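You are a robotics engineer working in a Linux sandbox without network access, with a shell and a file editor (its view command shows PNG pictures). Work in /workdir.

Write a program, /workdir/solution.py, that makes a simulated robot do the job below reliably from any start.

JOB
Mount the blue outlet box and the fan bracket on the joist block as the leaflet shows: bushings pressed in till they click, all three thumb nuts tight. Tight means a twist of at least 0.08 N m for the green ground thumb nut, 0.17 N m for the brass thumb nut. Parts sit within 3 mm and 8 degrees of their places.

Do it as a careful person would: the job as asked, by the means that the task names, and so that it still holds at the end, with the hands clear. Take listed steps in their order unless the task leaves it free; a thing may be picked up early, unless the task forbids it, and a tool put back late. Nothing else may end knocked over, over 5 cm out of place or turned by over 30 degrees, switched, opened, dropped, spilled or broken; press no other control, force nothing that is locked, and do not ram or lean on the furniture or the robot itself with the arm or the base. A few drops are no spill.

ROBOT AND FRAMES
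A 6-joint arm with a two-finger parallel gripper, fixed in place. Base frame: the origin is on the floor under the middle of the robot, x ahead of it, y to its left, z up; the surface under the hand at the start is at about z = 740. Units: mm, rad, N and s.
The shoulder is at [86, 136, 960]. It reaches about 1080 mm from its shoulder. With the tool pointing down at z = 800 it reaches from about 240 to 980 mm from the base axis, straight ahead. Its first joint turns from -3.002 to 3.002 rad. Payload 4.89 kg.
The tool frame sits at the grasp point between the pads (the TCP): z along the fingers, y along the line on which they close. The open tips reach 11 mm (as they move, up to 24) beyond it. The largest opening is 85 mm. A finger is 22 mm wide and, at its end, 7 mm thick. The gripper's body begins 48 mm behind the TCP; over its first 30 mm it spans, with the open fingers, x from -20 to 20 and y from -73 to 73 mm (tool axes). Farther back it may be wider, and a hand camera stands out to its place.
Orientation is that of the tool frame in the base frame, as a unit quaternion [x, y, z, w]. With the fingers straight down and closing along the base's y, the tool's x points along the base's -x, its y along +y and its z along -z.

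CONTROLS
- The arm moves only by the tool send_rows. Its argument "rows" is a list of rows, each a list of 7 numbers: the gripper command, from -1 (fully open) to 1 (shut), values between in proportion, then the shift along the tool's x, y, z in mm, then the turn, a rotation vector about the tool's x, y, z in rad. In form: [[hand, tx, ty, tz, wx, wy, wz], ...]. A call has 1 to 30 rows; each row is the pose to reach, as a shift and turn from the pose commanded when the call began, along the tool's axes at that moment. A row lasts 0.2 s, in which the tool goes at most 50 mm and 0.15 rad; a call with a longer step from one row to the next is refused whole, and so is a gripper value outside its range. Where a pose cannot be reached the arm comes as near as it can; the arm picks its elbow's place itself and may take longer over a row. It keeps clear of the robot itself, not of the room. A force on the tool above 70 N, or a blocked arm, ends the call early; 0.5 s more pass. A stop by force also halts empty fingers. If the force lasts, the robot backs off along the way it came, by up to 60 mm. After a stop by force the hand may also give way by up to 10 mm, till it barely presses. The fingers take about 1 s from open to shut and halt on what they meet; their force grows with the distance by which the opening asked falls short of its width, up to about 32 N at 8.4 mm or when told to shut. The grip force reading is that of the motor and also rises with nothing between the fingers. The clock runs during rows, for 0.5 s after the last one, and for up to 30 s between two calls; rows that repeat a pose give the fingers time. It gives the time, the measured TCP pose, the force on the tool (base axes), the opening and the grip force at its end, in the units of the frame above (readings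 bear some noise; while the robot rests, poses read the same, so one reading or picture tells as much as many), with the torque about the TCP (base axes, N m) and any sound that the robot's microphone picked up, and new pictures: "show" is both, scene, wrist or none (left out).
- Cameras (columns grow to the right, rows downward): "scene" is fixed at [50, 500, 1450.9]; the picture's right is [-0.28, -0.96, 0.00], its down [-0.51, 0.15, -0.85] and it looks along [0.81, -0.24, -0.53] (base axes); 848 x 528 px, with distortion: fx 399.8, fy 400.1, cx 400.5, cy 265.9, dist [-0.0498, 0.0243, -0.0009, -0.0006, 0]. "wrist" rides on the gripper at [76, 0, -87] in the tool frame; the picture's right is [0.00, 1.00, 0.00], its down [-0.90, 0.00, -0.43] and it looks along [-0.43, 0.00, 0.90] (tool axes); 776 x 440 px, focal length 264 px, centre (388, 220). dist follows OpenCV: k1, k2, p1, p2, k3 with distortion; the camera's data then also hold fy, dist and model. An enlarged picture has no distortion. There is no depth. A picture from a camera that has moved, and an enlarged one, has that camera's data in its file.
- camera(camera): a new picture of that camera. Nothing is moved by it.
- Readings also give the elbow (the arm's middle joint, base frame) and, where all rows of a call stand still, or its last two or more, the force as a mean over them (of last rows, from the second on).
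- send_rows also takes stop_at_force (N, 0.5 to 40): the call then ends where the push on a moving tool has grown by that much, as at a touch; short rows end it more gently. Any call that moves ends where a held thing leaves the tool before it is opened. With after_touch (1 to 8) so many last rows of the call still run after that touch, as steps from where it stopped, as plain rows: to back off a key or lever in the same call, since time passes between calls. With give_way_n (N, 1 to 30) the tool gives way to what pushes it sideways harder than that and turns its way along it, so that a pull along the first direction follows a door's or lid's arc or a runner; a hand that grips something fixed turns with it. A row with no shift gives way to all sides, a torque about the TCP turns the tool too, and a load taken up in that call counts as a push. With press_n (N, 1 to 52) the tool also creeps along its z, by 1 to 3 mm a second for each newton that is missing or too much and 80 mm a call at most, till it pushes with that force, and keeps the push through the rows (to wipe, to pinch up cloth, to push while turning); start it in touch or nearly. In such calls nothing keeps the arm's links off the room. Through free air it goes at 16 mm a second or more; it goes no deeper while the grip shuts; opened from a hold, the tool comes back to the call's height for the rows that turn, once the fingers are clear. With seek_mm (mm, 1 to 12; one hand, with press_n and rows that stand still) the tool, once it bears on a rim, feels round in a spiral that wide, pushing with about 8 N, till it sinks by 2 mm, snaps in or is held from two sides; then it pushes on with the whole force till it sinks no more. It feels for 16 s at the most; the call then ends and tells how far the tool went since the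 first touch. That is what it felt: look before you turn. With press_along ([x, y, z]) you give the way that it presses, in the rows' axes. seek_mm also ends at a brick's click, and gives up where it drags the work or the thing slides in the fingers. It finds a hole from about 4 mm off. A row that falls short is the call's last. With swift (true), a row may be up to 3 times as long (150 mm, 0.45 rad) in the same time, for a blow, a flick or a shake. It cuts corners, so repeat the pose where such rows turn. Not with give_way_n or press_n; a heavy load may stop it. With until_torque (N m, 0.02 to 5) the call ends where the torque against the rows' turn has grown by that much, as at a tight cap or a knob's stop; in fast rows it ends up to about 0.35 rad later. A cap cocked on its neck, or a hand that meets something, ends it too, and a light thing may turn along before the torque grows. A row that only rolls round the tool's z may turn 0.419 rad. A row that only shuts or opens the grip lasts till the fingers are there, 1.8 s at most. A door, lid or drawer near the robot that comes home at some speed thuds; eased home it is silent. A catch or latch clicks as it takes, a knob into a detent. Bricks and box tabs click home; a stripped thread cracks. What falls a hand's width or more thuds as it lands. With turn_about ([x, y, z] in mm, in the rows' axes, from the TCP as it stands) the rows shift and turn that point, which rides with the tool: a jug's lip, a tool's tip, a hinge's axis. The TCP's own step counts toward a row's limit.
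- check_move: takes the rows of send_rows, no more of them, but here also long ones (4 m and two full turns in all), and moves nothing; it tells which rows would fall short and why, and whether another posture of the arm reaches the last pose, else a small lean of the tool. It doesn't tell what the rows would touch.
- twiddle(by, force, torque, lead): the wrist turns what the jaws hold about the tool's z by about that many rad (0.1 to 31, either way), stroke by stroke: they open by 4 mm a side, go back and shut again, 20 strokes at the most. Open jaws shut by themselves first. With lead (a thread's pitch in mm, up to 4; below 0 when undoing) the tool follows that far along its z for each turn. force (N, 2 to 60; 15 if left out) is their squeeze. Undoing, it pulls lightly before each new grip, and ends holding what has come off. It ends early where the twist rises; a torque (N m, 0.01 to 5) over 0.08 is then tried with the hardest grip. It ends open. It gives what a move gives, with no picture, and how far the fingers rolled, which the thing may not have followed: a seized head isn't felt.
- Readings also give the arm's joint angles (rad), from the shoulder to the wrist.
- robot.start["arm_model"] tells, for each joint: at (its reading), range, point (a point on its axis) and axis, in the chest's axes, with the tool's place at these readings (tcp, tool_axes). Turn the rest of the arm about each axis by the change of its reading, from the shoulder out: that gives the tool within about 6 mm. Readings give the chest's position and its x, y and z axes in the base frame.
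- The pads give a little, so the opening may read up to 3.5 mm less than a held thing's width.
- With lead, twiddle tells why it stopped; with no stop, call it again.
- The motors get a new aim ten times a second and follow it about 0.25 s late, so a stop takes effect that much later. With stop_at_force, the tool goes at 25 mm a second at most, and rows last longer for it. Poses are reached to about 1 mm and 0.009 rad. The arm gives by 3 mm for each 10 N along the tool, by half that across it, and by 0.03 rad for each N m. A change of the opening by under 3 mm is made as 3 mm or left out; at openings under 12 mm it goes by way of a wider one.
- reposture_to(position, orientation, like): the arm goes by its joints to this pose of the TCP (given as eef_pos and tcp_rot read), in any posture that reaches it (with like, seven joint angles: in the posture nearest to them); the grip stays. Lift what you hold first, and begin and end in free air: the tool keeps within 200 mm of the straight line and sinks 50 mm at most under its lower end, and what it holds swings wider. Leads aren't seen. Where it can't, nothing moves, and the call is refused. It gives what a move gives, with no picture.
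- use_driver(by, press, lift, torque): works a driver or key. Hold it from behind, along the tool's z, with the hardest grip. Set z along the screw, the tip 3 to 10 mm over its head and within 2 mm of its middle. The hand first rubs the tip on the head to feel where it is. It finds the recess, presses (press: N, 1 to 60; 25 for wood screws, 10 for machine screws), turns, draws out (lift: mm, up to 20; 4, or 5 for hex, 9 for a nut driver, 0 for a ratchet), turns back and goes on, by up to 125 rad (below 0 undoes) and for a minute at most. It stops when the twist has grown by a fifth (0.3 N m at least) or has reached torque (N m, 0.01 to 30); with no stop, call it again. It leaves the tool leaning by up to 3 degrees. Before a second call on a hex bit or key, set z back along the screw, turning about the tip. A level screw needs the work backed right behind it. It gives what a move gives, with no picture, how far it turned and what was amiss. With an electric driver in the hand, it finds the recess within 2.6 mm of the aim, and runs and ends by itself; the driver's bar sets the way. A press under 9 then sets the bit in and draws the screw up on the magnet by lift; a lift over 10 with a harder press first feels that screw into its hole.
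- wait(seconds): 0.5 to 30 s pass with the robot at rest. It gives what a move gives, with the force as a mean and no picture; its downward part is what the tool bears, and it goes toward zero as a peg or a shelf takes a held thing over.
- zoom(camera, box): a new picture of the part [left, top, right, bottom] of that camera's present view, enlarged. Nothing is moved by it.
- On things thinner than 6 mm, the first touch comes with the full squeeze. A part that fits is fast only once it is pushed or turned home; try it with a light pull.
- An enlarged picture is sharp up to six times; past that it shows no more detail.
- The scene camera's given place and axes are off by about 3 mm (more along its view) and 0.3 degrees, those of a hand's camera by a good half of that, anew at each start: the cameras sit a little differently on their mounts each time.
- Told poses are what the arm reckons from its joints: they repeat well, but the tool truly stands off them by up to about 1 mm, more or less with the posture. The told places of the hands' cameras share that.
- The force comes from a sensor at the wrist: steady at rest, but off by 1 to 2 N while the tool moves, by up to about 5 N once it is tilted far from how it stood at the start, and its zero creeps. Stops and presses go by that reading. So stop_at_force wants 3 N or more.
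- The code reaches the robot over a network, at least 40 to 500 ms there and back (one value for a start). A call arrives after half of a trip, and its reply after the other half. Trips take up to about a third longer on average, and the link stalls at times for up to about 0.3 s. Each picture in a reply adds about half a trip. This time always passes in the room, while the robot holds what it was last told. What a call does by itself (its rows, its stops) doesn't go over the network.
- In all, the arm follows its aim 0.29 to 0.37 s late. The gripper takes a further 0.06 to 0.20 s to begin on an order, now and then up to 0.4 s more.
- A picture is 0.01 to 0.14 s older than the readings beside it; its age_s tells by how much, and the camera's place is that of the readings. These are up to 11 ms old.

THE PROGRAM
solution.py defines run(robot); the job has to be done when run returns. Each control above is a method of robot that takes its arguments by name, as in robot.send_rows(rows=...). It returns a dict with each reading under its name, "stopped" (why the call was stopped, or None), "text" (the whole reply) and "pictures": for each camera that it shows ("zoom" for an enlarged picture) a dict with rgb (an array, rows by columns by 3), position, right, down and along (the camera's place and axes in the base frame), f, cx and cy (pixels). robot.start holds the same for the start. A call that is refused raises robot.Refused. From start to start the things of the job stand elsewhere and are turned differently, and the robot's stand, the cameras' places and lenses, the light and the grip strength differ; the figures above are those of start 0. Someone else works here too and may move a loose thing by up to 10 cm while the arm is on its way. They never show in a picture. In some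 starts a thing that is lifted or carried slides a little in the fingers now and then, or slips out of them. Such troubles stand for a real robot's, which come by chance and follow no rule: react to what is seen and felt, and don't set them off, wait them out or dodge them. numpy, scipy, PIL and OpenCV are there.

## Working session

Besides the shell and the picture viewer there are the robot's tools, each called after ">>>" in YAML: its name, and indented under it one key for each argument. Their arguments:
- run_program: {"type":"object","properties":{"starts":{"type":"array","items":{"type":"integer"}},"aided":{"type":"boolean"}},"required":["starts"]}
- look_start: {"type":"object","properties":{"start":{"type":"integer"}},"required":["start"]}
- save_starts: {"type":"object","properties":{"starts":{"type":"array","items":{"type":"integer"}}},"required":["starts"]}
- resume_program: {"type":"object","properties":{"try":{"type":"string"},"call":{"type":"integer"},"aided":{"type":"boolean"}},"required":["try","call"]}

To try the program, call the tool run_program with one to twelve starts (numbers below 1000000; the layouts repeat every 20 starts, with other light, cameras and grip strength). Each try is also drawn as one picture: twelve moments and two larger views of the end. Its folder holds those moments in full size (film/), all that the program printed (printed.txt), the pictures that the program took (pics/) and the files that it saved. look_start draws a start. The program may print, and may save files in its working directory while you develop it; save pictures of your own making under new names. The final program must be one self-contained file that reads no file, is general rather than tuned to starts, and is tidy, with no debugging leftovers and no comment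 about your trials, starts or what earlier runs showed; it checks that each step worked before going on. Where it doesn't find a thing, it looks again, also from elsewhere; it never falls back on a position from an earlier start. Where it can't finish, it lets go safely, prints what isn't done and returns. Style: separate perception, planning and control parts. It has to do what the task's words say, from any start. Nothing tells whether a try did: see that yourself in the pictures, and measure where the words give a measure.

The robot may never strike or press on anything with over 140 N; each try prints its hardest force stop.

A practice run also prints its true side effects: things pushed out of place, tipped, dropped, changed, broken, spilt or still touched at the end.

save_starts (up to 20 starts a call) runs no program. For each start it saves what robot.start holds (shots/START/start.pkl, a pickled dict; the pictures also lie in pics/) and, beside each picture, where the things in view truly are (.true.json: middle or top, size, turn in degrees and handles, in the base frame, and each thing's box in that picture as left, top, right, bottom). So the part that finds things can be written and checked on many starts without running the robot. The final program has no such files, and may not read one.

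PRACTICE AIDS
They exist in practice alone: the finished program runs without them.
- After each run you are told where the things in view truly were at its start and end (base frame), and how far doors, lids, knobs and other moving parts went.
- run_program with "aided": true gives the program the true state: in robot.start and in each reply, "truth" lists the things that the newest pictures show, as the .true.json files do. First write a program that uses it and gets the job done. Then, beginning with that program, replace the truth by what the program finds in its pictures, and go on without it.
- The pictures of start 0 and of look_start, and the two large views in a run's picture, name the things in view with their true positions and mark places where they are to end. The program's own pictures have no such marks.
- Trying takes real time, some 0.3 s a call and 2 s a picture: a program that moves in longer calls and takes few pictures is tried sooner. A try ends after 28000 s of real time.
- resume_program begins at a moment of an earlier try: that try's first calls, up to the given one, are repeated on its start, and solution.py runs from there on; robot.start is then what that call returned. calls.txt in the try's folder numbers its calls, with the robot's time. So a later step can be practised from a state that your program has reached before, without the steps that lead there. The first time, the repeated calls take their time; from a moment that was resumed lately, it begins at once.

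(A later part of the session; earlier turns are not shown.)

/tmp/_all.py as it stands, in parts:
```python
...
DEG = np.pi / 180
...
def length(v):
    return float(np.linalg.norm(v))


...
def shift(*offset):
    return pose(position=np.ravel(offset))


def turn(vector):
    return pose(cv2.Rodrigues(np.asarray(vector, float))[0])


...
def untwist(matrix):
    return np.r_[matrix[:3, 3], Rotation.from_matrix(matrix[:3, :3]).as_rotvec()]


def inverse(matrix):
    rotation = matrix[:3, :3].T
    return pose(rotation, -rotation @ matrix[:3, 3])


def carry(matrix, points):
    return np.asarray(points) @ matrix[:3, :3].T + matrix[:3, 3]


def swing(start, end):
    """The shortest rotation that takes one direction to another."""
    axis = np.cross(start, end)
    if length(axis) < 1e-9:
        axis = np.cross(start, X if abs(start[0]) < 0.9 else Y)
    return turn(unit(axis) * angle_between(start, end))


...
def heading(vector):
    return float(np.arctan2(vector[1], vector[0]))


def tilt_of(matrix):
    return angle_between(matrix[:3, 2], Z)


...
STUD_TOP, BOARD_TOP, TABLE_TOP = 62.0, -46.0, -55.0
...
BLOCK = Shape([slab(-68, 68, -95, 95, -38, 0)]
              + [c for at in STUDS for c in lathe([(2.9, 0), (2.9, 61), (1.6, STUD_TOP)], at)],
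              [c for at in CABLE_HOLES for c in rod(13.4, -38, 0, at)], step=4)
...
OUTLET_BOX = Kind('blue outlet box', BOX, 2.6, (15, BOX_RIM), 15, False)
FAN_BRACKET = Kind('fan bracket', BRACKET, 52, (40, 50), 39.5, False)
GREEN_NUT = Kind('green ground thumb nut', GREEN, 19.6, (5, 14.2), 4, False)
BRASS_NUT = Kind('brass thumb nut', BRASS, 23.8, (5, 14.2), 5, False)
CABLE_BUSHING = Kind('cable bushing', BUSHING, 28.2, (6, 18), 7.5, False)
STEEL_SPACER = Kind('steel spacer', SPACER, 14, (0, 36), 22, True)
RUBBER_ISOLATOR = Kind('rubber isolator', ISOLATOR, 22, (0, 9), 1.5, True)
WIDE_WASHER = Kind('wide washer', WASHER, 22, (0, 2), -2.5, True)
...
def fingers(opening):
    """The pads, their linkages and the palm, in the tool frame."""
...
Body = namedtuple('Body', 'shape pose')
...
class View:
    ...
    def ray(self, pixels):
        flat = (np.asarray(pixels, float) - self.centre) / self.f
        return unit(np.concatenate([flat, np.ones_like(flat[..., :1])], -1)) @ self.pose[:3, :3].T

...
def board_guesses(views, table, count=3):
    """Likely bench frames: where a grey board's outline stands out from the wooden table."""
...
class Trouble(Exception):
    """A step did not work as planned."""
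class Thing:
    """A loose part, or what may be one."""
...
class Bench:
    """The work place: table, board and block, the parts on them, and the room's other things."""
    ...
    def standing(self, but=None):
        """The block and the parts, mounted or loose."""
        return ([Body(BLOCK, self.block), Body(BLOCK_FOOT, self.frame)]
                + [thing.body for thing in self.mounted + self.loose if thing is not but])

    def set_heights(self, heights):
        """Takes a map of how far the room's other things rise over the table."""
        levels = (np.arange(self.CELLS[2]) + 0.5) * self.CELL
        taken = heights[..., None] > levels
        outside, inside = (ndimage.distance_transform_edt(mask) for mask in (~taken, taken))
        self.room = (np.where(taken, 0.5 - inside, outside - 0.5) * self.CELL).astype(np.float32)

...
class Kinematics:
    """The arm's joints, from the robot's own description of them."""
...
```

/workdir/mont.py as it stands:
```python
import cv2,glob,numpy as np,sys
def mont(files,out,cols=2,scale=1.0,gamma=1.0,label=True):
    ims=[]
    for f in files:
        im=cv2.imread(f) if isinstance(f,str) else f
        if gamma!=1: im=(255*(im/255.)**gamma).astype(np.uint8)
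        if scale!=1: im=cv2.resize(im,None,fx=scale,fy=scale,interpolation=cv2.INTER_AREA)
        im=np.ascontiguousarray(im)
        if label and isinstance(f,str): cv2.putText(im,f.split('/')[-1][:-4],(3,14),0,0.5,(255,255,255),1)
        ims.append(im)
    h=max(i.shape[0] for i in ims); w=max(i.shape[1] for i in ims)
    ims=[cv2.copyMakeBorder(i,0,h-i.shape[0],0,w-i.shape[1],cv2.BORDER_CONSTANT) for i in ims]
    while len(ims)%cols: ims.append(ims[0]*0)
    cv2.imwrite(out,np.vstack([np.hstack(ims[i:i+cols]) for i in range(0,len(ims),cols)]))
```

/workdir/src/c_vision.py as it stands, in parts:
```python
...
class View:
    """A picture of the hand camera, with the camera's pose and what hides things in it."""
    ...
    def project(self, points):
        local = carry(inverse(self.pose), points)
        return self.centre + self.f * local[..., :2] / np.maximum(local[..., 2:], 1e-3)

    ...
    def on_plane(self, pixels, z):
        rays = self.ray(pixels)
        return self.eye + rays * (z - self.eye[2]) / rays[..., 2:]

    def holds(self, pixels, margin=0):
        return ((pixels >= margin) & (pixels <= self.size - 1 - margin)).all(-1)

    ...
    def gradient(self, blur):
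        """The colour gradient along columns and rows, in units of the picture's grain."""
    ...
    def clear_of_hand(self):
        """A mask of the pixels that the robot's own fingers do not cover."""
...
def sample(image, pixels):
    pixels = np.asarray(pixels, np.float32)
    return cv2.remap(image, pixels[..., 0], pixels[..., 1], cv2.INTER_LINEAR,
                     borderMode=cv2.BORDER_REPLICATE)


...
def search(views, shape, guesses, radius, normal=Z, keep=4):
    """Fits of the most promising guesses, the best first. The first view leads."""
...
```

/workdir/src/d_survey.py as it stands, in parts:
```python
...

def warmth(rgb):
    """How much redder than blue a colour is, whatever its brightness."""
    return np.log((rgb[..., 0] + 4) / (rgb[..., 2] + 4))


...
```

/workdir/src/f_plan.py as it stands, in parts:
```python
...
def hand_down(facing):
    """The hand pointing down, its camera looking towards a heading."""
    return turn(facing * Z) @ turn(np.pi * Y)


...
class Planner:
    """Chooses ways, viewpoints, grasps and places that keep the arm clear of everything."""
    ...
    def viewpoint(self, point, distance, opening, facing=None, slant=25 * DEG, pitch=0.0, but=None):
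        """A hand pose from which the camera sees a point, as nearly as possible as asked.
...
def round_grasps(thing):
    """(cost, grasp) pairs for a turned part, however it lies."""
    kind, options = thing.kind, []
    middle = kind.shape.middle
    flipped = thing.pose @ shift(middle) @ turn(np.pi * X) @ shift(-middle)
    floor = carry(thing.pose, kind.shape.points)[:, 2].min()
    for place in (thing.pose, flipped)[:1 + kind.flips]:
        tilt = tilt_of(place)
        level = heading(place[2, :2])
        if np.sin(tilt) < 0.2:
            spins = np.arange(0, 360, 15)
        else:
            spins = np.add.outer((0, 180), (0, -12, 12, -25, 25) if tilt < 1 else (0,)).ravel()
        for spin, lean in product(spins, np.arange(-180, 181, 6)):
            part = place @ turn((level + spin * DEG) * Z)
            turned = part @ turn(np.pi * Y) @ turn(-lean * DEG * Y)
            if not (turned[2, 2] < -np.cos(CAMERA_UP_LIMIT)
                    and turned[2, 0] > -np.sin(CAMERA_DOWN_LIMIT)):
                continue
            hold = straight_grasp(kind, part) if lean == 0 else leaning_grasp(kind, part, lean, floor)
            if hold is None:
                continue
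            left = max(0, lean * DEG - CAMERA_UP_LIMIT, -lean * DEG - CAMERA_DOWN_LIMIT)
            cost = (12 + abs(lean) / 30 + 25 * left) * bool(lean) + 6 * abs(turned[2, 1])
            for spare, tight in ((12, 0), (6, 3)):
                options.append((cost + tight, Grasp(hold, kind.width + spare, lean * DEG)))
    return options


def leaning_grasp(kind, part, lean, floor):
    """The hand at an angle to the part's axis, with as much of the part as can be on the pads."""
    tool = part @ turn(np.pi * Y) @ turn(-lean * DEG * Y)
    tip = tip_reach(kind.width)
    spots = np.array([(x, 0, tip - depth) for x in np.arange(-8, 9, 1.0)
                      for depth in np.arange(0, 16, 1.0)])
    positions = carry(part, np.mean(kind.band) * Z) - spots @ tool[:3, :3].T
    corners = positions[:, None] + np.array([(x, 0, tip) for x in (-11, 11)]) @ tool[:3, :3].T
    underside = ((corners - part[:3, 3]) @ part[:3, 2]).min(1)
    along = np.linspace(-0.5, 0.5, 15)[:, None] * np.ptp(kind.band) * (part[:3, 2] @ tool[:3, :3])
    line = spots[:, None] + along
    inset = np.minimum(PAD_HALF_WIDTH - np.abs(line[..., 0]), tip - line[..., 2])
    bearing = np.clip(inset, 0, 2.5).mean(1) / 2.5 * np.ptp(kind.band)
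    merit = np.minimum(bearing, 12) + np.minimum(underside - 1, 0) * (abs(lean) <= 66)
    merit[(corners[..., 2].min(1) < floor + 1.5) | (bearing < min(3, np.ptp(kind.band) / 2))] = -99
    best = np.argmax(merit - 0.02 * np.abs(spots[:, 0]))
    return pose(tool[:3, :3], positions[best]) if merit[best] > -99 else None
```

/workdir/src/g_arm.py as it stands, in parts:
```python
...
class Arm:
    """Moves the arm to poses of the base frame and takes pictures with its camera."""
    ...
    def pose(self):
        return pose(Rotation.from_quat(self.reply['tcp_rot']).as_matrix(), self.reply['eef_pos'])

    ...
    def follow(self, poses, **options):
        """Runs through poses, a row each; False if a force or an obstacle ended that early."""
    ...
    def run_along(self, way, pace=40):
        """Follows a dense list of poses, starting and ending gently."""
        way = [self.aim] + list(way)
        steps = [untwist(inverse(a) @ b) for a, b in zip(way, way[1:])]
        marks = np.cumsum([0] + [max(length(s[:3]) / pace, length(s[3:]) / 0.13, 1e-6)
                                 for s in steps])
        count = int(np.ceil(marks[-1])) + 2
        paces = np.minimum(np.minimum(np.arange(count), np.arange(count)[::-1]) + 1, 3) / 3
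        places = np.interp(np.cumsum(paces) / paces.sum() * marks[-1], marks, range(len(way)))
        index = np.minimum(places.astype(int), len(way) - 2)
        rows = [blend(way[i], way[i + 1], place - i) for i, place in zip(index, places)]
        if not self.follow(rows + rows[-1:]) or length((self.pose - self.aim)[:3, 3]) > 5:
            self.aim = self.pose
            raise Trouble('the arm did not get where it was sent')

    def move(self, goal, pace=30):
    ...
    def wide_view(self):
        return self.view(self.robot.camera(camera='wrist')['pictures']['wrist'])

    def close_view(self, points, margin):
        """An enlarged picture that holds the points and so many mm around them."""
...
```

View /tmp/m.png

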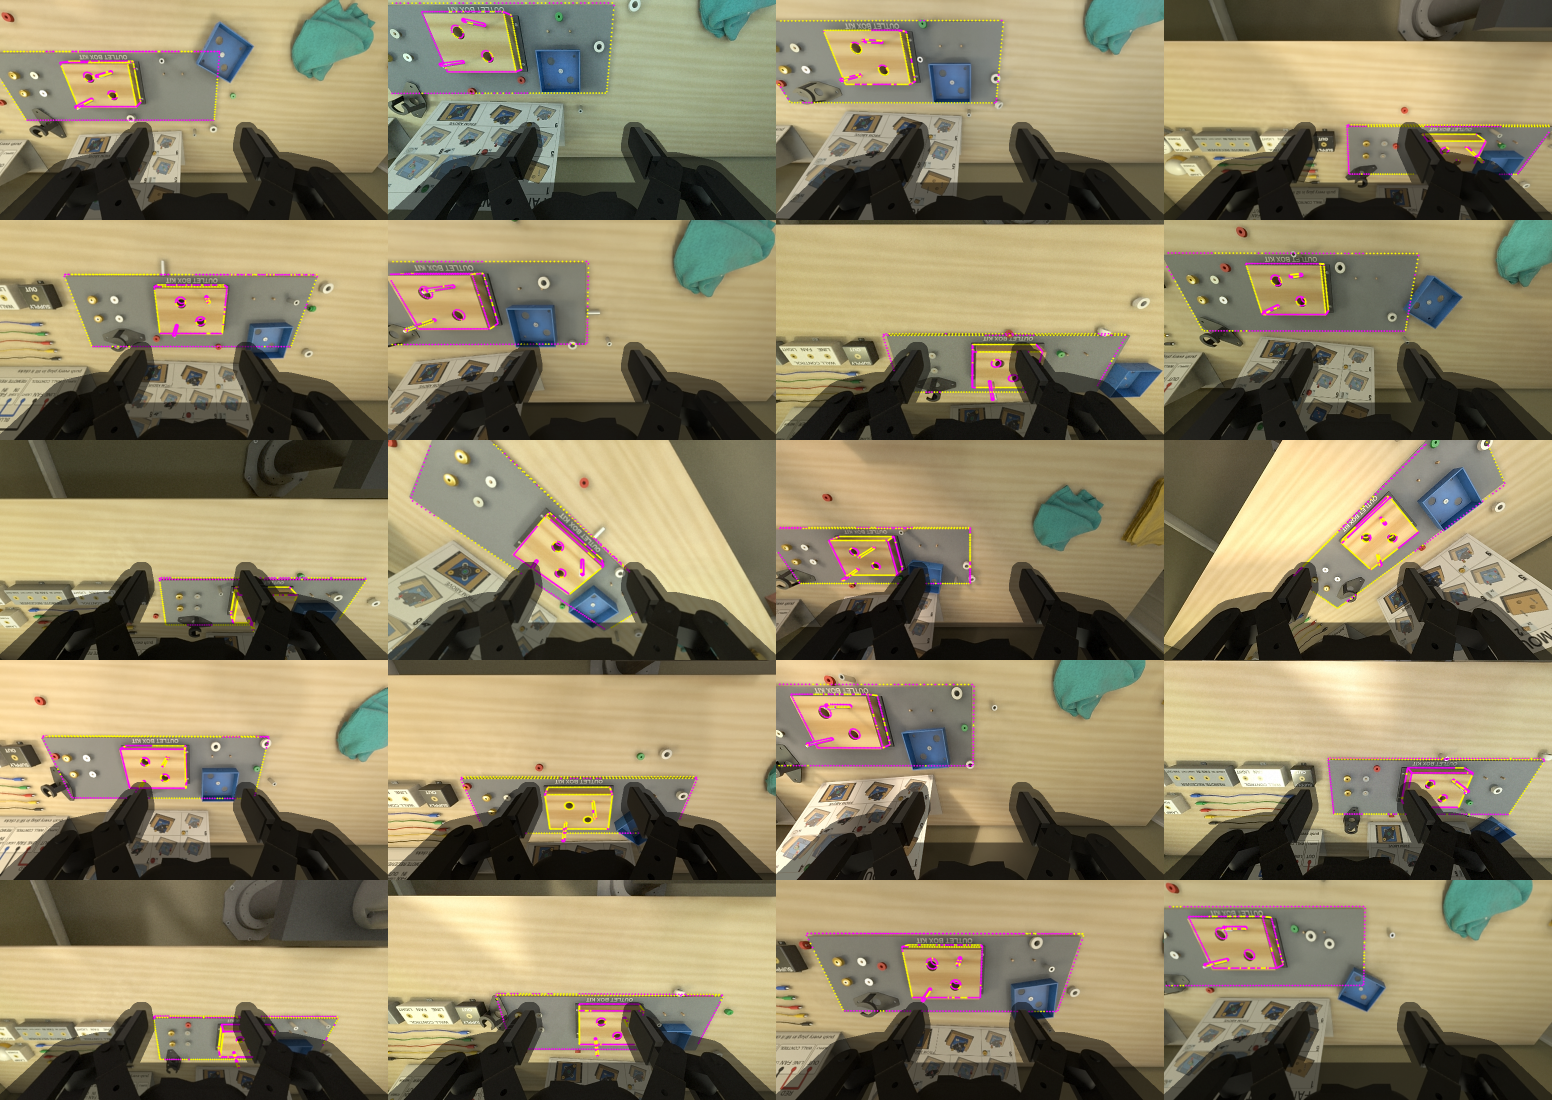

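```bash
cd /workdir; python3 - <<'E'
p='src/f_plan.py'; s=open(p).read()
s=s.replace('''            turned = part @ turn(np.pi * Y) @ turn(-lean * DEG * Y)
            if not''','''            turned = part @ turn((np.pi + lean * DEG) * Y)
            if not''')
s=s.replace('''    tool = part @ turn(np.pi * Y) @ turn(-lean * DEG * Y)
''','''    tool = part @ turn((np.pi + lean * DEG) * Y)
''')
open(p,'w').write(s)
p='src/g_arm.py'; s=open(p).read()
s=s.replace('''        if not self.follow(rows + rows[-1:]) or length((self.pose - self.aim)[:3, 3]) > 5:
            self.aim = self.pose
            raise Trouble('the arm did not get where it was sent')
''','''        if not self.follow(rows + rows[-1:]):
            raise Trouble('the move was cut short: ' + str(self.reply['stopped']))
        miss = untwist(inverse(self.aim) @ self.pose)
        if length(miss[:3]) > 2 or length(miss[3:]) > 0.012:
            goal, self.aim = self.aim, self.pose
            if length(miss[:3]) > 12 or length(miss[3:]) > 0.1 or not self.follow([goal] * 2):
                raise Trouble('the arm did not get where it was sent')
''')
open(p,'w').write(s)
E
python3 t7.py
cat > src/i_job.py <<'E'


# ======================================================================================
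# The job
# ======================================================================================

TABLE_GUESS = 740.0


class Fitter:
    """Looks, plans and moves, step by step."""

    def __init__(self, robot):
        self.arm = Arm(robot)
        self.kinematics = Kinematics(robot.start)
        self.bench = self.planner = self.load = None

    def go(self, goal, pace=40):
        way = self.planner.way(self.arm.aim, goal, self.arm.opening, self.load)
        self.arm.run_along(way, pace)

    def picture(self, points, margin, but=None):
        view = self.arm.close_view(points, margin)
        view.screens = self.bench.standing(but)
        return view

    def look_at(self, point, distance, margin, but=None, **how):
        self.go(self.planner.viewpoint(point, distance, self.arm.opening, but=but, **how))
        return self.picture(point, margin, but)

    def suppose_block(self, block):
        """Sets up a bench around a block, with everything taken to be high until it is seen."""
        self.bench = Bench(block)
        self.bench.set_heights(np.full(Bench.CELLS[:2], 300.0))
        self.planner = Planner(self.kinematics, self.bench)

    def find_block(self):
        arm = self.arm
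        views = [arm.view(arm.lens)]
        for aside in np.array([0, -45, 45, -90, 90]) * DEG:
            for frame in board_guesses(views, TABLE_GUESS, 2):
                self.suppose_block(frame)
                view = self.look_at(frame[:3, 3], 440, 130, slant=20 * DEG)
                view.screens = []
                guesses = [frame @ turn(angle * DEG * Z) for angle in (-6, 0, 6)]
                fit = search([view], BLOCK, guesses, 30, keep=2)[0]
                if fit.support > 0.5 and tilt_of(fit.pose) < 3 * DEG:
                    return self.suppose_block(swing(fit.pose[:3, 2], Z)[:3, :3] @ fit.pose[:3, :3] if 0 else pose(turn(heading(fit.pose[:3, 0]) * Z)[:3, :3], fit.pose[:3, 3]))
            self.go(turn(aside * Z) @ shift(480, 0, TABLE_GUESS + 400) @ hand_down(0))
            views.append(arm.wide_view())
        raise Trouble('the joist block is nowhere to be seen')

    def survey(self):
        wide, close = [], []
        facing = heading(self.bench.frame[:3, 0])
        for row, x in enumerate((-150, 30, 210)):
            for y in (-330, 20, 370)[::1 - row % 2 * 2]:
                point = carry(self.bench.frame, (x, y, TABLE_TOP))
                self.go(self.planner.viewpoint(point, 480, self.arm.opening, facing, 18 * DEG, 8 * DEG))
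                wide.append(self.arm.wide_view())
                close.append(self.arm.close_view(point, 120))
        return wide, close
E
cat > build.py <<'E'
"""python3 build.py [tail.py]: solution.py from src/, with a dev tail in place of src/z_run.py"""
import glob,sys
src=''.join(open(f).read() for f in sorted(glob.glob('/workdir/src/[a-y]_*.py')))
if len(sys.argv)>1: src+='\n\n'+open('/workdir/tails/common.py').read()+open('/workdir/tails/'+sys.argv[1]).read()
else: src+=open('/workdir/src/z_run.py').read()
compile(src,'solution.py','exec')
open('/workdir/solution.py','w').write(src)
print(len(src.splitlines()),'lines')
E
mkdir -p tails; cat > tails/common.py <<'E'
import pickle, time, os, traceback
np.set_printoptions(precision=2,suppress=True,linewidth=200)
class Spy:
    def __init__(s,r,n=0):
        s.r=r; s.start=r.start; s.Refused=r.Refused; s.n=n; s.pics=0; s.loud=False
    def __getattr__(s,name):
        f=getattr(s.r,name)
        def call(**k):
            out=f(**k); s.n+=1
            if name in('zoom','camera'): s.pics+=1
            elif s.loud or out.get('stopped') or name!='send_rows' or 'sound' in out['text'].lower():
                extra=[l for l in out['text'].split('\n') if not l.startswith(('time_s','eef_pos','tcp_rot','force:','torque:','opening','finger_force','joint','elbow','chest'))]
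                print(f"   [{s.n}] {name}",{a:b for a,b in k.items() if a!='rows'},len(k.get('rows',())),'p',out['eef_pos'],'F',out['force'],'T',out['torque'],'o',out['opening'],out['finger_force'],' | '.join(extra))
            return out
        return call
def pack(v): return dict(rgb=v.rgb.astype('u1'),tool=v.tool,pose=v.pose,f=v.f,centre=v.centre,opening=v.opening)
_init=View.__init__
def _init2(self,picture,tcp,mount,opening):
    _init(self,picture,tcp,mount,opening); self.opening=opening
View.__init__=_init2
E
cat > tails/survey.py <<'E'
def run(robot):
    print(os.path.exists('/workdir/dev.py'),os.getcwd())
    spy=Spy(robot); F=Fitter(spy); t=time.time()
    F.find_block(); print(F.bench.block,time.time()-t)
    wide,close=F.survey(); print(spy.n,time.time()-t,F.arm.reply['time_s'])
    for v in wide: print(carry(inverse(F.bench.frame),v.eye),v.tool[:3,2],v.tool[:3,0])
    pickle.dump(dict(block=F.bench.block,wide=[pack(v) for v in wide],close=[pack(v) for v in close]),open('survey.pkl','wb'))
E
cat >> dev.py <<'E'
def unpack(d):
    v=View.__new__(View); v.rgb=d['rgb'].astype(np.float32); v.tool=d['tool']; v.pose=d['pose']; v.f=d['f']; v.centre=d['centre']
    v.size=np.array(v.rgb.shape[1::-1]); v.screens=[]; v.slopes={}; v.hand=Body(fingers(round(d['opening'])),v.tool); return v
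E
python3 build.py survey.py
```

```text
green ground thumb nut lean 0 measured 0 z [ 0.  0. -1.] x [-1.  0. -0.] mid [-0.01  0.   21.14] 31.6 3 0.3 0.4
steel spacer lean -12 measured -12 z [ 0.21  0.   -0.98] x [-0.98  0.   -0.21] mid [-0.02  0.   24.82] 26 9 1.1 1.5
    down [632.85  29.76 792.77] [ 0.21  0.01 -0.98] [-0.98 -0.05 -0.21] tilt 0 low 750.5 1.9
steel spacer lean -36 measured -36 z [-0.81 -0.   -0.59] x [-0.59  0.    0.81] mid [-5.02  0.   23.82] 26 34 0.1 0.2
    down [480.25  86.79 784.82] [ 0.58  0.1  -0.81] [-0.8  -0.14 -0.59] tilt 0 low 750.5 0.5
cable bushing lean -36 measured -36 z [-0.81 -0.   -0.59] x [-0.59  0.    0.81] mid [ 1.76 -0.   20.53] 40.2 34 0.1 0.2
    down [487.53  88.11 777.15] [ 0.58  0.1  -0.81] [-0.8  -0.14 -0.59] tilt 0 low 750.5 0.6
cable bushing lean 60 measured 60 z [-0.    0.5  -0.87] x [-0.   -0.87 -0.5 ] mid [-4.6  0.  19.6] 40.2 18 0.0 0.1
    down [572.4  112.84 773.28] [-0.85 -0.17 -0.5 ] [-0.49 -0.1   0.87] tilt 0 low 750.5 0.6
green ground thumb nut lean 60 measured 60 z [ 0.5   0.   -0.87] x [-0.87  0.   -0.5 ] mid [-3.82  0.   23.68] 31.6 22 0.0 0.1
    down [576.26 113.6  773.15] [-0.85 -0.17 -0.5 ] [-0.49 -0.1   0.87] tilt 0 low 750.5 0.6
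green ground thumb nut lean 150 measured 150 z [ 0.48  0.13 -0.87] x [-0.84 -0.22 -0.5 ] mid [ 5.96  0.   20.82] 31.6 21 0.3 0.4
    down [579.37 114.21 772.34] [-0.85 -0.17 -0.5 ] [-0.49 -0.1   0.87] tilt 90 low 757.3 0.8
rubber isolator lean 60 measured 60 z [ 0.5   0.   -0.87] x [-0.87  0.   -0.5 ] mid [-6.    0.   23.52] 34 22 0.1 0.2
    down [575.04 113.36 772.29] [-0.85 -0.17 -0.5 ] [-0.49 -0.1   0.87] tilt 0 low 750.8 0.6
blue outlet box lean 0 measured 0 z [ 0.  0. -1.] x [-1.  0. -0.] mid [ -0.   -58.    20.99] 20.6 8 0.0 0.1
fan bracket lean 0 measured 0 z [ 0.  0. -1.] x [-1.  0. -0.] mid [-0.    0.   35.31] 64 7 0.0 0.1
1215 lines
```

>>> run_program:
  starts: [20,29,26,35]

```text
start 20: the program ran to its end; ended at 73 s after 29 calls; force stops 0; side effects: none; picture: runs/006_start20/film.png
truly, at the start (base frame, mm): blue outlet box middle [507.0, 129.0, 767.0], turned 61.0 degrees; steel spacer middle [789.0, 45.0, 758.0], turned 123.0 degrees; rubber isolator middle [668.0, -656.0, 744.0], turned -35.0 degrees; wide washer middle [628.0, -470.0, 759.0], turned -90.0 degrees; steel spacer middle [522.0, -51.0, 767.0], turned -66.0 degrees; rubber isolator middle [411.0, -477.0, 744.0], turned 60.0 degrees; wide washer middle [568.0, -470.0, 759.0], turned -90.0 degrees; ball seat bracket middle [760.0, -517.0, 772.0], turned 15.0 degrees; green ground thumb nut middle [640.0, 179.0, 748.0], turned 108.0 degrees; cable bushing middle [723.0, -190.0, 758.0], turned 106.0 degrees; brass thumb nut middle [628.0, -535.0, 756.0], turned 90.0 degrees; cable bushing middle [776.0, 119.0, 749.0], turned 58.0 degrees; brass thumb nut middle [568.0, -535.0, 756.0], turned 90.0 degrees; joist block middle [598.0, -240.0, 803.0],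 turned -90.0 degrees; grey kit board middle [623.0, -240.0, 751.0], turned -90.0 degrees; outlet box leaflet middle [897.0, -213.0, 873.0], turned -87.0 degrees
truly, at the end (base frame, mm): blue outlet box middle [507.0, 129.0, 767.0], turned 61.0 degrees; steel spacer middle [789.0, 45.0, 758.0], turned 123.0 degrees; rubber isolator middle [668.0, -656.0, 744.0], turned -35.0 degrees; wide washer middle [628.0, -470.0, 759.0], turned -90.0 degrees; steel spacer middle [522.0, -51.0, 767.0], turned -66.0 degrees; rubber isolator middle [411.0, -477.0, 744.0], turned 60.0 degrees; wide washer middle [568.0, -470.0, 759.0], turned -90.0 degrees; ball seat bracket middle [760.0, -517.0, 772.0], turned 15.0 degrees; green ground thumb nut middle [640.0, 179.0, 748.0], turned 108.0 degrees; cable bushing middle [723.0, -190.0, 758.0], turned 106.0 degrees; brass thumb nut middle [628.0, -535.0, 756.0], turned 90.0 degrees; cable bushing middle [776.0, 119.0, 749.0], turned 58.0 degrees; brass thumb nut middle [568.0, -535.0, 756.0], turned 90.0 degrees
True /workdir/runs/006_start20
[[   1.     -0.      0.    601.84]
 [   0.      1.      0.   -241.71]
 [   0.      0.      1.    794.43]
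 [   0.      0.      0.      1.  ]] 15.564704179763794
29 107.81428456306458 73.1
[-298.47 -330.57  402.  ] [ 0.14  0.   -0.99] [-0.99  0.   -0.14]
[-298.46   19.79  401.33] [ 0.14  0.   -0.99] [-0.99  0.   -0.14]
[-298.62  369.63  401.73] [ 0.14 -0.   -0.99] [-0.99 -0.   -0.14]
[-117.47  369.97  401.78] [ 0.14 -0.   -0.99] [-0.99 -0.   -0.14]
[-118.46   19.47  401.88] [ 0.14 -0.   -0.99] [-0.99 -0.   -0.14]
[-118.35 -330.07  401.97] [ 0.14 -0.   -0.99] [-0.99 -0.   -0.14]
[ -29.83 -330.1   360.69] [ 0.14 -0.   -0.99] [-0.99 -0.   -0.14]
[ 61.22  20.09 401.48] [ 0.14  0.   -0.99] [-0.99 -0.   -0.14]
[ 61.13 369.36 401.81] [ 0.14  0.   -0.99] [-0.99 -0.   -0.14]

start 29: the program ran to its end; ended at 80 s after 29 calls; force stops 0; side effects: none; picture: runs/006_start29/film.png
truly, at the start (base frame, mm): blue outlet box middle [841.0, -174.0, 768.0], turned -135.0 degrees; steel spacer middle [1013.0, -71.0, 758.0], turned -113.0 degrees; rubber isolator middle [381.0, -616.0, 744.0], turned 145.0 degrees; wide washer middle [501.0, -458.0, 759.0], turned -135.0 degrees; steel spacer middle [580.0, -164.0, 747.0], turned 48.0 degrees; rubber isolator middle [460.0, -207.0, 744.0], turned -25.0 degrees; wide washer middle [458.0, -416.0, 759.0], turned -135.0 degrees; ball seat bracket middle [326.0, -302.0, 765.0], turned -127.0 degrees; green ground thumb nut middle [856.0, -283.0, 748.0], turned -136.0 degrees; cable bushing middle [701.0, -98.0, 758.0], turned 34.0 degrees; brass thumb nut middle [455.0, -504.0, 756.0], turned 45.0 degrees; cable bushing middle [1007.0, 16.0, 749.0], turned -56.0 degrees; brass thumb nut middle [412.0, -462.0, 756.0], turned 45.0 degrees; blue plug middle [315.0, -680.0, 746.0], turned 134.0 degrees; green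 plug middle [341.0, -706.0, 746.0], turned 134.0 degrees; red plug middle [366.0, -731.0, 746.0], turned 134.0 degrees
truly, at the end (base frame, mm): blue outlet box middle [841.0, -174.0, 768.0], turned -135.0 degrees; steel spacer middle [1013.0, -71.0, 758.0], turned -113.0 degrees; wide washer middle [501.0, -458.0, 759.0], turned -135.0 degrees; steel spacer middle [580.0, -164.0, 747.0], turned 48.0 degrees; rubber isolator middle [460.0, -207.0, 744.0], turned -25.0 degrees; wide washer middle [458.0, -416.0, 759.0], turned -135.0 degrees; ball seat bracket middle [326.0, -302.0, 765.0], turned -127.0 degrees; green ground thumb nut middle [856.0, -283.0, 748.0], turned -136.0 degrees; cable bushing middle [701.0, -98.0, 758.0], turned 34.0 degrees; brass thumb nut middle [455.0, -504.0, 756.0], turned 45.0 degrees; cable bushing middle [1007.0, 16.0, 749.0], turned -56.0 degrees; joist block middle [642.0, -274.0, 803.0], turned -135.0 degrees; grey kit board middle [660.0, -292.0, 751.0], turned -135.0 degrees
True /workdir/runs/006_start29
[[   0.71    0.71    0.    641.5 ]
 [  -0.71    0.71    0.   -274.26]
 [   0.      0.      1.    793.97]
 [   0.      0.      0.      1.  ]] 19.522746562957764
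29 109.93334650993347 79.7
[-298.09 -329.95  401.5 ] [ 0.1  -0.1  -0.99] [-0.7   0.7  -0.14]
[-298.36   20.31  401.83] [ 0.1  -0.1  -0.99] [-0.7   0.7  -0.14]
[-298.68  370.79  401.47] [ 0.1  -0.1  -0.99] [-0.7   0.7  -0.14]
[-118.38  369.8   401.16] [ 0.1  -0.1  -0.99] [-0.7   0.7  -0.14]
[-118.41   20.63  401.83] [ 0.1  -0.1  -0.99] [-0.7   0.7  -0.14]
[-118.72 -329.8   401.52] [ 0.1  -0.1  -0.99] [-0.7   0.7  -0.14]
[  61.45 -329.78  401.41] [ 0.1  -0.1  -0.99] [-0.7   0.7  -0.14]
[ 61.65  20.13 401.6 ] [ 0.1  -0.1  -0.99] [-0.7   0.7  -0.14]
[  1.66 250.48 360.99] [ 0.13 -0.04 -0.99] [-0.96  0.26 -0.14]

start 26: the program ran to its end; ended at 79 s after 29 calls; force stops 0; side effects: none; picture: runs/006_start26/film.png
truly, at the start (base frame, mm): blue outlet box middle [716.0, 231.0, 764.0], turned -3.0 degrees; steel spacer middle [763.0, -37.0, 767.0], turned 113.0 degrees; rubber isolator middle [547.0, -189.0, 750.0], turned 179.0 degrees; wide washer middle [678.0, -420.0, 759.0], turned -90.0 degrees; steel spacer middle [926.0, 100.0, 758.0], turned -125.0 degrees; rubber isolator middle [715.0, -51.0, 753.0], turned 12.0 degrees; wide washer middle [618.0, -420.0, 759.0], turned -90.0 degrees; ball seat bracket middle [751.0, -425.0, 774.0], turned -90.0 degrees; green ground thumb nut middle [612.0, -25.0, 756.0], turned 66.0 degrees; cable bushing middle [456.0, 143.0, 749.0], turned 178.0 degrees; brass thumb nut middle [678.0, -485.0, 756.0], turned 90.0 degrees; cable bushing middle [539.0, 79.0, 754.0], turned 78.0 degrees; brass thumb nut middle [618.0, -485.0, 756.0], turned 90.0 degrees; joist block middle [648.0, -190.0, 803.0], turned -90.0 degrees; grey kit board middle [673.0, -190.0, 751.0], turned -90.0 degrees
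truly, at the end (base frame, mm): blue outlet box middle [716.0, 231.0, 764.0], turned -3.0 degrees; steel spacer middle [763.0, -37.0, 767.0], turned 113.0 degrees; rubber isolator middle [547.0, -189.0, 750.0], turned 179.0 degrees; wide washer middle [678.0, -420.0, 759.0], turned -90.0 degrees; steel spacer middle [926.0, 100.0, 758.0], turned -125.0 degrees; rubber isolator middle [715.0, -51.0, 753.0], turned 12.0 degrees; wide washer middle [618.0, -420.0, 759.0], turned -90.0 degrees; ball seat bracket middle [751.0, -425.0, 774.0], turned -90.0 degrees; green ground thumb nut middle [612.0, -25.0, 756.0], turned 66.0 degrees; cable bushing middle [456.0, 143.0, 749.0], turned 178.0 degrees; brass thumb nut middle [678.0, -485.0, 756.0], turned 90.0 degrees; cable bushing middle [539.0, 79.0, 754.0], turned 78.0 degrees; brass thumb nut middle [618.0, -485.0, 756.0], turned 90.0 degrees
True /workdir/runs/006_start26
[[   1.     -0.      0.    650.66]
 [   0.      1.      0.   -188.7 ]
 [   0.      0.      1.    793.21]
 [   0.      0.      0.      1.  ]] 17.341565132141113
29 109.349773645401 78.0
[-299.45 -329.29  402.21] [ 0.14 -0.   -0.99] [-0.99  0.   -0.14]
[-298.87   20.08  401.5 ] [ 0.14 -0.   -0.99] [-0.99 -0.   -0.14]
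[-299.33  369.98  401.4 ] [ 0.14  0.   -0.99] [-0.99 -0.   -0.14]
[-118.13  370.21  401.55] [ 0.14 -0.   -0.99] [-0.99 -0.   -0.14]
[-118.97   19.98  401.16] [ 0.14 -0.   -0.99] [-0.99 -0.   -0.14]
[-119.79 -330.56  401.74] [ 0.14  0.   -0.99] [-0.99 -0.   -0.14]
[ -31.3  -330.68  360.33] [ 0.14  0.   -0.99] [-0.99 -0.   -0.14]
[ 61.12  19.58 401.81] [ 0.14 -0.   -0.99] [-0.99 -0.   -0.14]
[ 61.72 369.66 401.62] [ 0.14 -0.   -0.99] [-0.99 -0.   -0.14]

start 35: the program ran to its end; ended at 74 s after 29 calls; force stops 0; side effects: none; picture: runs/006_start35/film.png
truly, at the start (base frame, mm): blue outlet box middle [785.0, 181.0, 759.0], turned 147.0 degrees; steel spacer middle [436.0, -124.0, 758.0], turned -46.0 degrees; rubber isolator middle [481.0, -334.0, 753.0], turned -87.0 degrees; wide washer middle [578.0, -370.0, 759.0], turned -90.0 degrees; steel spacer middle [663.0, 18.0, 767.0], turned -55.0 degrees; rubber isolator middle [698.0, -258.0, 751.0], turned 124.0 degrees; wide washer middle [518.0, -370.0, 759.0], turned -90.0 degrees; ball seat bracket middle [725.0, -424.0, 771.0], turned 169.0 degrees; green ground thumb nut middle [619.0, 26.0, 756.0], turned -49.0 degrees; cable bushing middle [436.0, 212.0, 754.0], turned 90.0 degrees; brass thumb nut middle [578.0, -435.0, 756.0], turned 90.0 degrees; cable bushing middle [560.0, 100.0, 758.0], turned -77.0 degrees; brass thumb nut middle [518.0, -435.0, 756.0], turned 90.0 degrees; teal t-shirt middle [430.0, 530.0, 762.0], its own corners (two of the hem, then the upper outer ends) [[379.0, 507.0, 743.0], [434.0, 536.0, 742.0], [462.0, 468.0, 741.0], [386.0, 645.0, 741.0]], the middle of its top edge [475.0, 565.0, 742.0], 22% lying open
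truly, at the end (base frame, mm): blue outlet box middle [785.0, 181.0, 759.0], turned 147.0 degrees; steel spacer middle [436.0, -124.0, 758.0], turned -46.0 degrees; rubber isolator middle [481.0, -334.0, 753.0], turned -87.0 degrees; wide washer middle [578.0, -370.0, 759.0], turned -90.0 degrees; steel spacer middle [663.0, 18.0, 767.0], turned -55.0 degrees; rubber isolator middle [698.0, -258.0, 751.0], turned 124.0 degrees; wide washer middle [518.0, -370.0, 759.0], turned -90.0 degrees; ball seat bracket middle [725.0, -424.0, 771.0], turned 169.0 degrees; green ground thumb nut middle [619.0, 26.0, 756.0], turned -49.0 degrees; cable bushing middle [436.0, 212.0, 754.0], turned 90.0 degrees; brass thumb nut middle [578.0, -435.0, 756.0], turned 90.0 degrees; cable bushing middle [560.0, 100.0, 758.0], turned -77.0 degrees; brass thumb nut middle [518.0, -435.0, 756.0], turned 90.0 degrees
True /workdir/runs/006_start35
[[   1.      0.      0.    546.  ]
 [  -0.      1.      0.   -138.59]
 [   0.      0.      1.    793.85]
 [   0.      0.      0.      1.  ]] 18.33216881752014
29 104.48489117622375 73.8
[-298.88 -330.17  401.56] [ 0.14 -0.   -0.99] [-0.99  0.   -0.14]
[-299.03   20.3   401.46] [ 0.14 -0.   -0.99] [-0.99  0.   -0.14]
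[-298.76  370.47  401.38] [ 0.14 -0.   -0.99] [-0.99  0.01 -0.14]
[-118.53  370.49  400.81] [ 0.14 -0.   -0.99] [-0.99  0.01 -0.14]
[-118.39   19.98  402.23] [ 0.14 -0.   -0.99] [-0.99  0.   -0.14]
[-118.24 -330.03  402.14] [ 0.14 -0.   -0.99] [-0.99  0.   -0.14]
[  61.69 -328.98  401.27] [ 0.14 -0.   -0.99] [-0.99  0.   -0.14]
[ 61.32  20.43 401.75] [ 0.14 -0.   -0.99] [-0.99  0.   -0.14]
[ 61.59 370.21 401.17] [ 0.14 -0.   -0.99] [-0.99  0.   -0.14]
```

```bash
cd /workdir; cat > t9.py <<'E'
from dev import *
for s in (20,29,26,35):
    D=pickle.load(open(f'runs/006_start{s}/survey.pkl','rb'))
    order=[0,1,2,5,4,3,6,7,8]
    for k in('wide','close'): mont([D[k][i]['rgb'][...,::-1] for i in order],f'/tmp/{k}{s}.png',3,0.7 if k=='wide' else 0.8)
E
python3 t9.py
```

```text
(no output)
```

View /tmp/wide26.png

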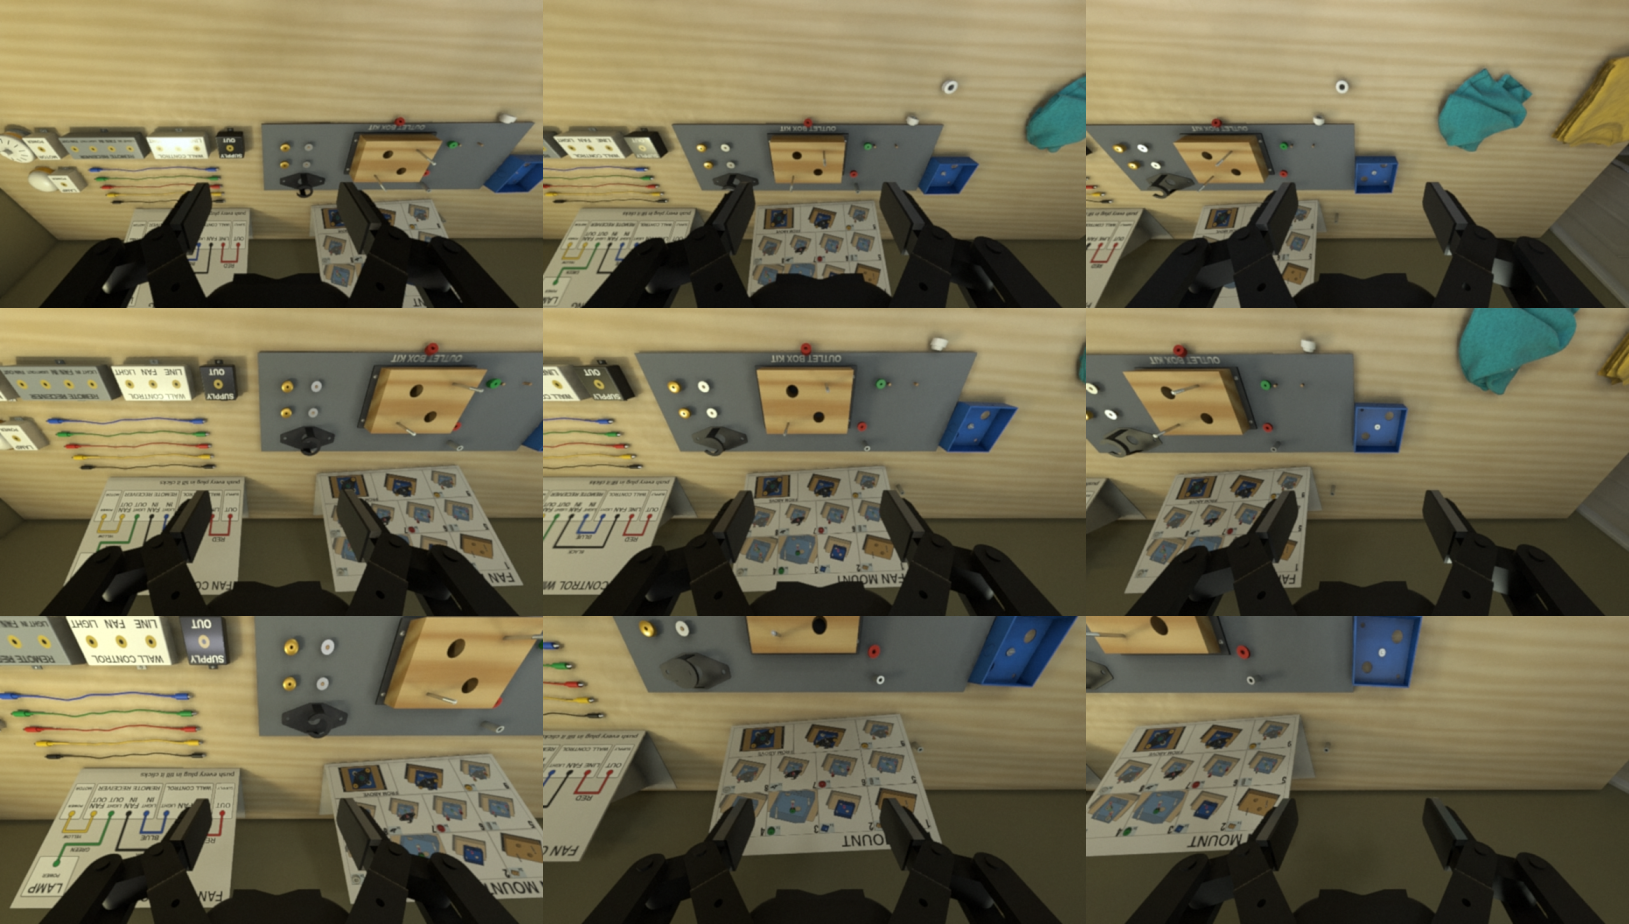

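View /tmp/close26.png

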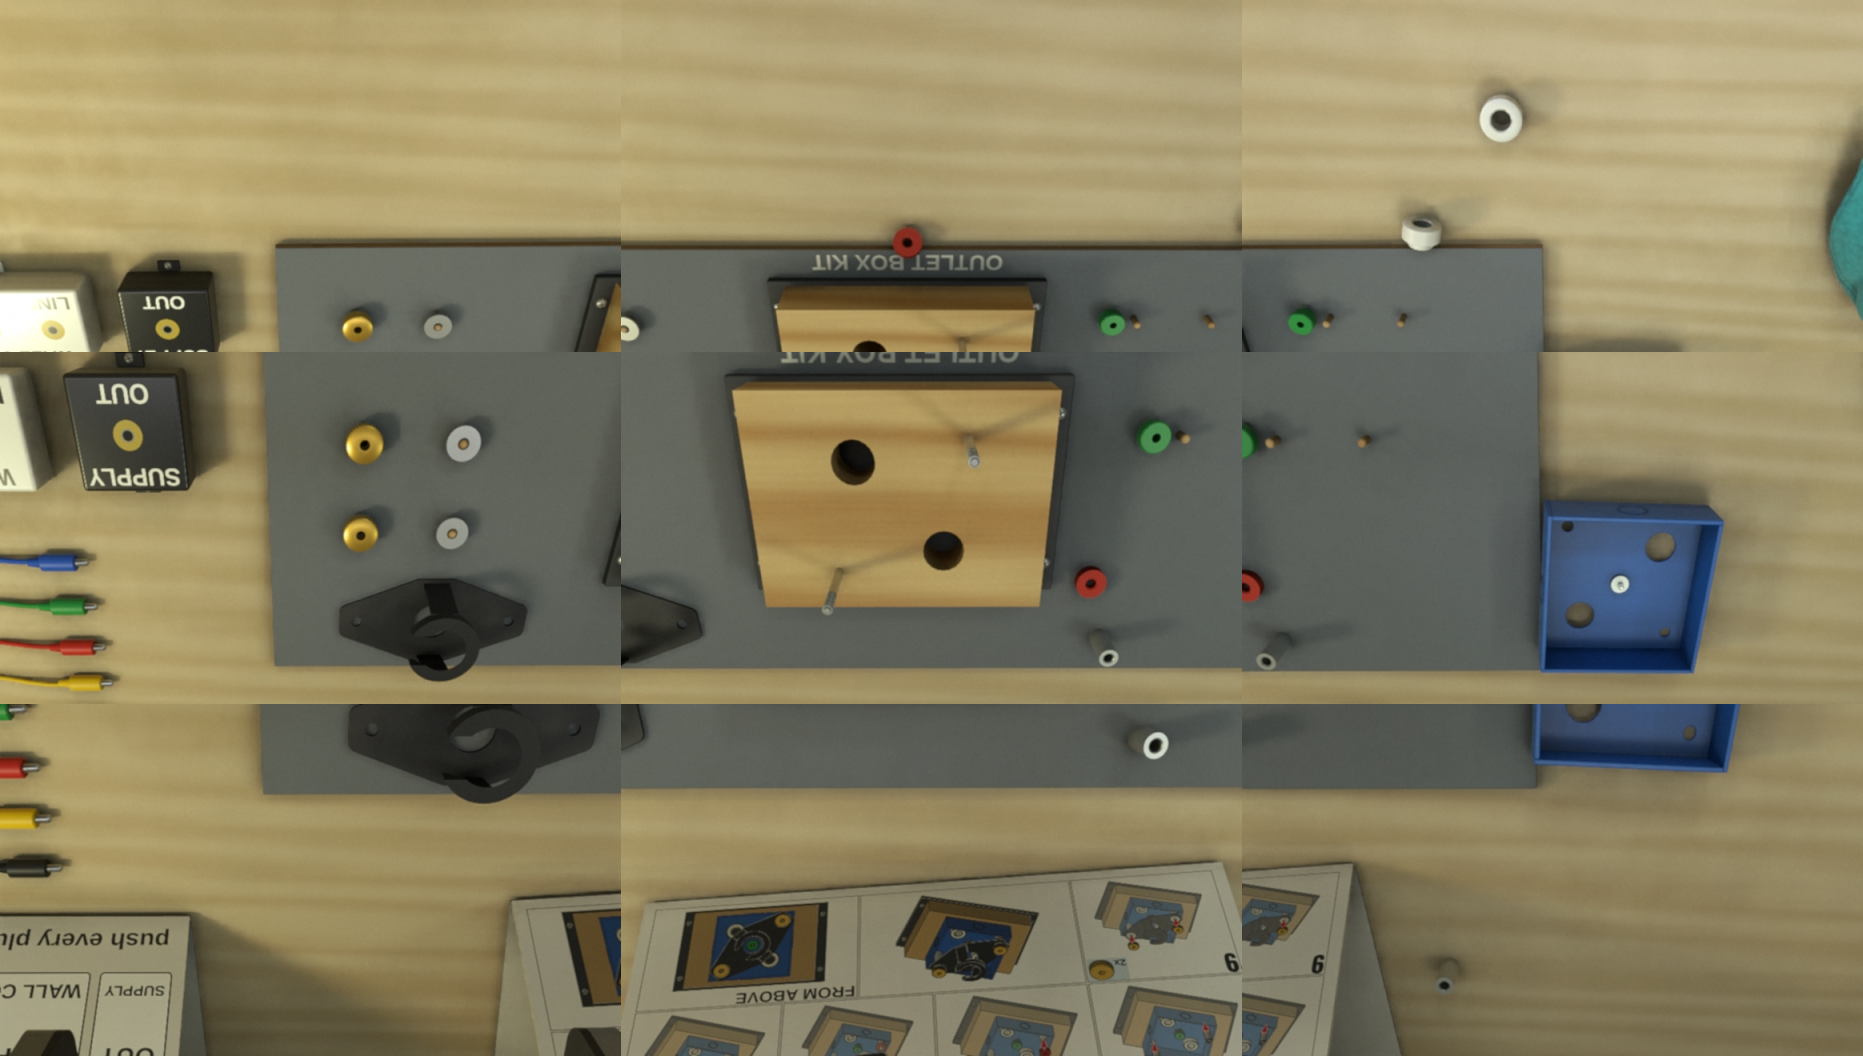

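```bash
cd /workdir; cat >> src/d_survey.py <<'E'


def pixel_grid(view):
    return np.stack(np.meshgrid(*(np.arange(n) for n in view.size)), -1)


def tint(rgb):
    """A colour without its brightness: how much red and green exceed blue, in logarithms."""
    return np.log((rgb[..., :2] + 4) / (rgb[..., 2:] + 4))


def board_rim(local):
    """The distance of bench points from the board's outline, below 0 inside it."""
    return np.maximum(np.abs(local[..., 0] - 25) - 120, np.abs(local[..., 1]) - 360)


def bare_ground(view, bench):
    """A mask of the pixels that show only the table, the board and the kit."""
    ahead = view.ray(pixel_grid(view))[..., 2] < -0.3
    local = carry(inverse(bench.frame), view.on_plane(pixel_grid(view), bench.table))
    rim, usable = board_rim(local), view.clear_of_hand() & ahead
    smooth = cv2.GaussianBlur(view.rgb, (0, 0), 1.2)
    tints = tint(smooth)
    layers = np.dstack([np.log(smooth.mean(2) + 10), 1.5 * tints])
    steep = np.sqrt(sum(np.gradient(layers, axis=axis) ** 2 for axis in (0, 1)).sum(2))
    bare = usable & (rim < 8)
    border = usable & (rim > 10) & (rim < 60) & (local[..., 0] < 150)
    if border.sum() > 200:
        wood = np.median(tints[border], axis=0)
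        woody = np.linalg.norm(tints - wood, axis=-1) < 0.2
        labels, count = ndimage.label(ndimage.binary_opening(usable & woody & (steep < 0.05)))
        rooted = np.bincount(labels[local[..., 0] < 130], minlength=count + 1) > 150
        bare |= ndimage.binary_dilation(rooted[labels] & (labels > 0), iterations=2)
    bare = bare.astype(np.uint8)
    for shape, place in bench.standing():
        grown = shape.middle + (shape.points - shape.middle) * (1 + 12 / shape.radius)
        if view.holds(view.project(carry(place, shape.middle)), -150):
            cv2.fillConvexPoly(bare, cv2.convexHull(view.project(carry(place, grown)).astype(np.int32)), 1)
    thick = cv2.morphologyEx(1 - bare, cv2.MORPH_OPEN, cv2.getStructuringElement(cv2.MORPH_ELLIPSE, (13, 13)))
    return usable & (thick == 0)


def obstacle_heights(views, bench):
    """How high things may rise over the table: no ray to bare ground passes through them."""
    cells = np.stack(np.meshgrid(*(np.arange(n) + 0.5 for n in bench.CELLS[:2]), indexing='ij'), -1)
    local = bench.CORNER + np.dstack([cells, 0 * cells[..., 0]]) * bench.CELL
    ground = carry(bench.frame, local)
    heights = np.full(bench.CELLS[:2], float(TALLEST_THING))
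    for view in views:
        bare = np.pad(bare_ground(view, bench), 1).astype(np.float32)
        for level in np.arange(0, TALLEST_THING, bench.CELL):
            free = sample(bare, view.project(ground + level * Z) + 1) > 0.9
            heights[free] = np.minimum(heights[free], level)
    table = heights == 0
    run = np.cumsum(~table, axis=0)
    run -= np.maximum.accumulate(run * table, axis=0)
    heights = np.minimum(heights, 60 + 2 * bench.CELL * run)
    far_edge = np.percentile(np.where(table, local[..., 0], -np.inf).max(0)[table.any(0)], 85)
    heights[local[..., 0] > far_edge] = np.inf
    heights[np.hypot(ground[..., 0], ground[..., 1]) < 280] = 0
    return heights
E
sed -i 's/^def warmth/TALLEST_THING = 290\n\n\ndef warmth/' src/d_survey.py
cat >> dev.py <<'E'
KN={'ball seat bracket':FAN_BRACKET,'blue outlet box':OUTLET_BOX,'brass thumb nut':BRASS_NUT,'cable bushing':CABLE_BUSHING,'green ground thumb nut':GREEN_NUT,'rubber isolator':RUBBER_ISOLATOR,'steel spacer':STEEL_SPACER,'wide washer':WIDE_WASHER}
def truth(s):
    th={}
    for c in ('scene','wrist'):
        for t in json.load(open(f'/workdir/shots/{s%20}/pics/000_{c}.true.json'))['things']:
            if t['name'] in KN: th[(t['name'],tuple(t['centre']))]=t
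    return [Thing(KN[t['name']],shift(t['centre'])@turn(t['yaw']*DEG*Z)@shift(-KN[t['name']].shape.middle)) for t in th.values()]
E
cat > t10.py <<'E'
from dev import *
ims=[];H=[]
for s in (20,29,26,35):
    D=pickle.load(open(f'runs/006_start{s}/survey.pkl','rb'))
    B=Bench(D['block']); B.loose=truth(s); W=[unpack(d) for d in D['wide']]
    for i in (1,3,4,7):
        im=W[i].rgb[...,::-1].astype('u1').copy(); m=bare_ground(W[i],B); im[~m,2]=255; ims.append(im)
    t=time.time(); h=obstacle_heights(W,B); print(time.time()-t)
    im=cv2.applyColorMap(np.clip(h*0.7,0,255).astype('u1'),cv2.COLORMAP_TURBO); H.append(cv2.resize(im,None,fx=3.5,fy=3.5,interpolation=0))
mont(ims,'/tmp/m.png',4,0.55); mont(H,'/tmp/h.png',2,0.8)
E
python3 t10.py
```

```text
2.336169958114624
2.4182374477386475
1.6978650093078613
1.559896469116211
```

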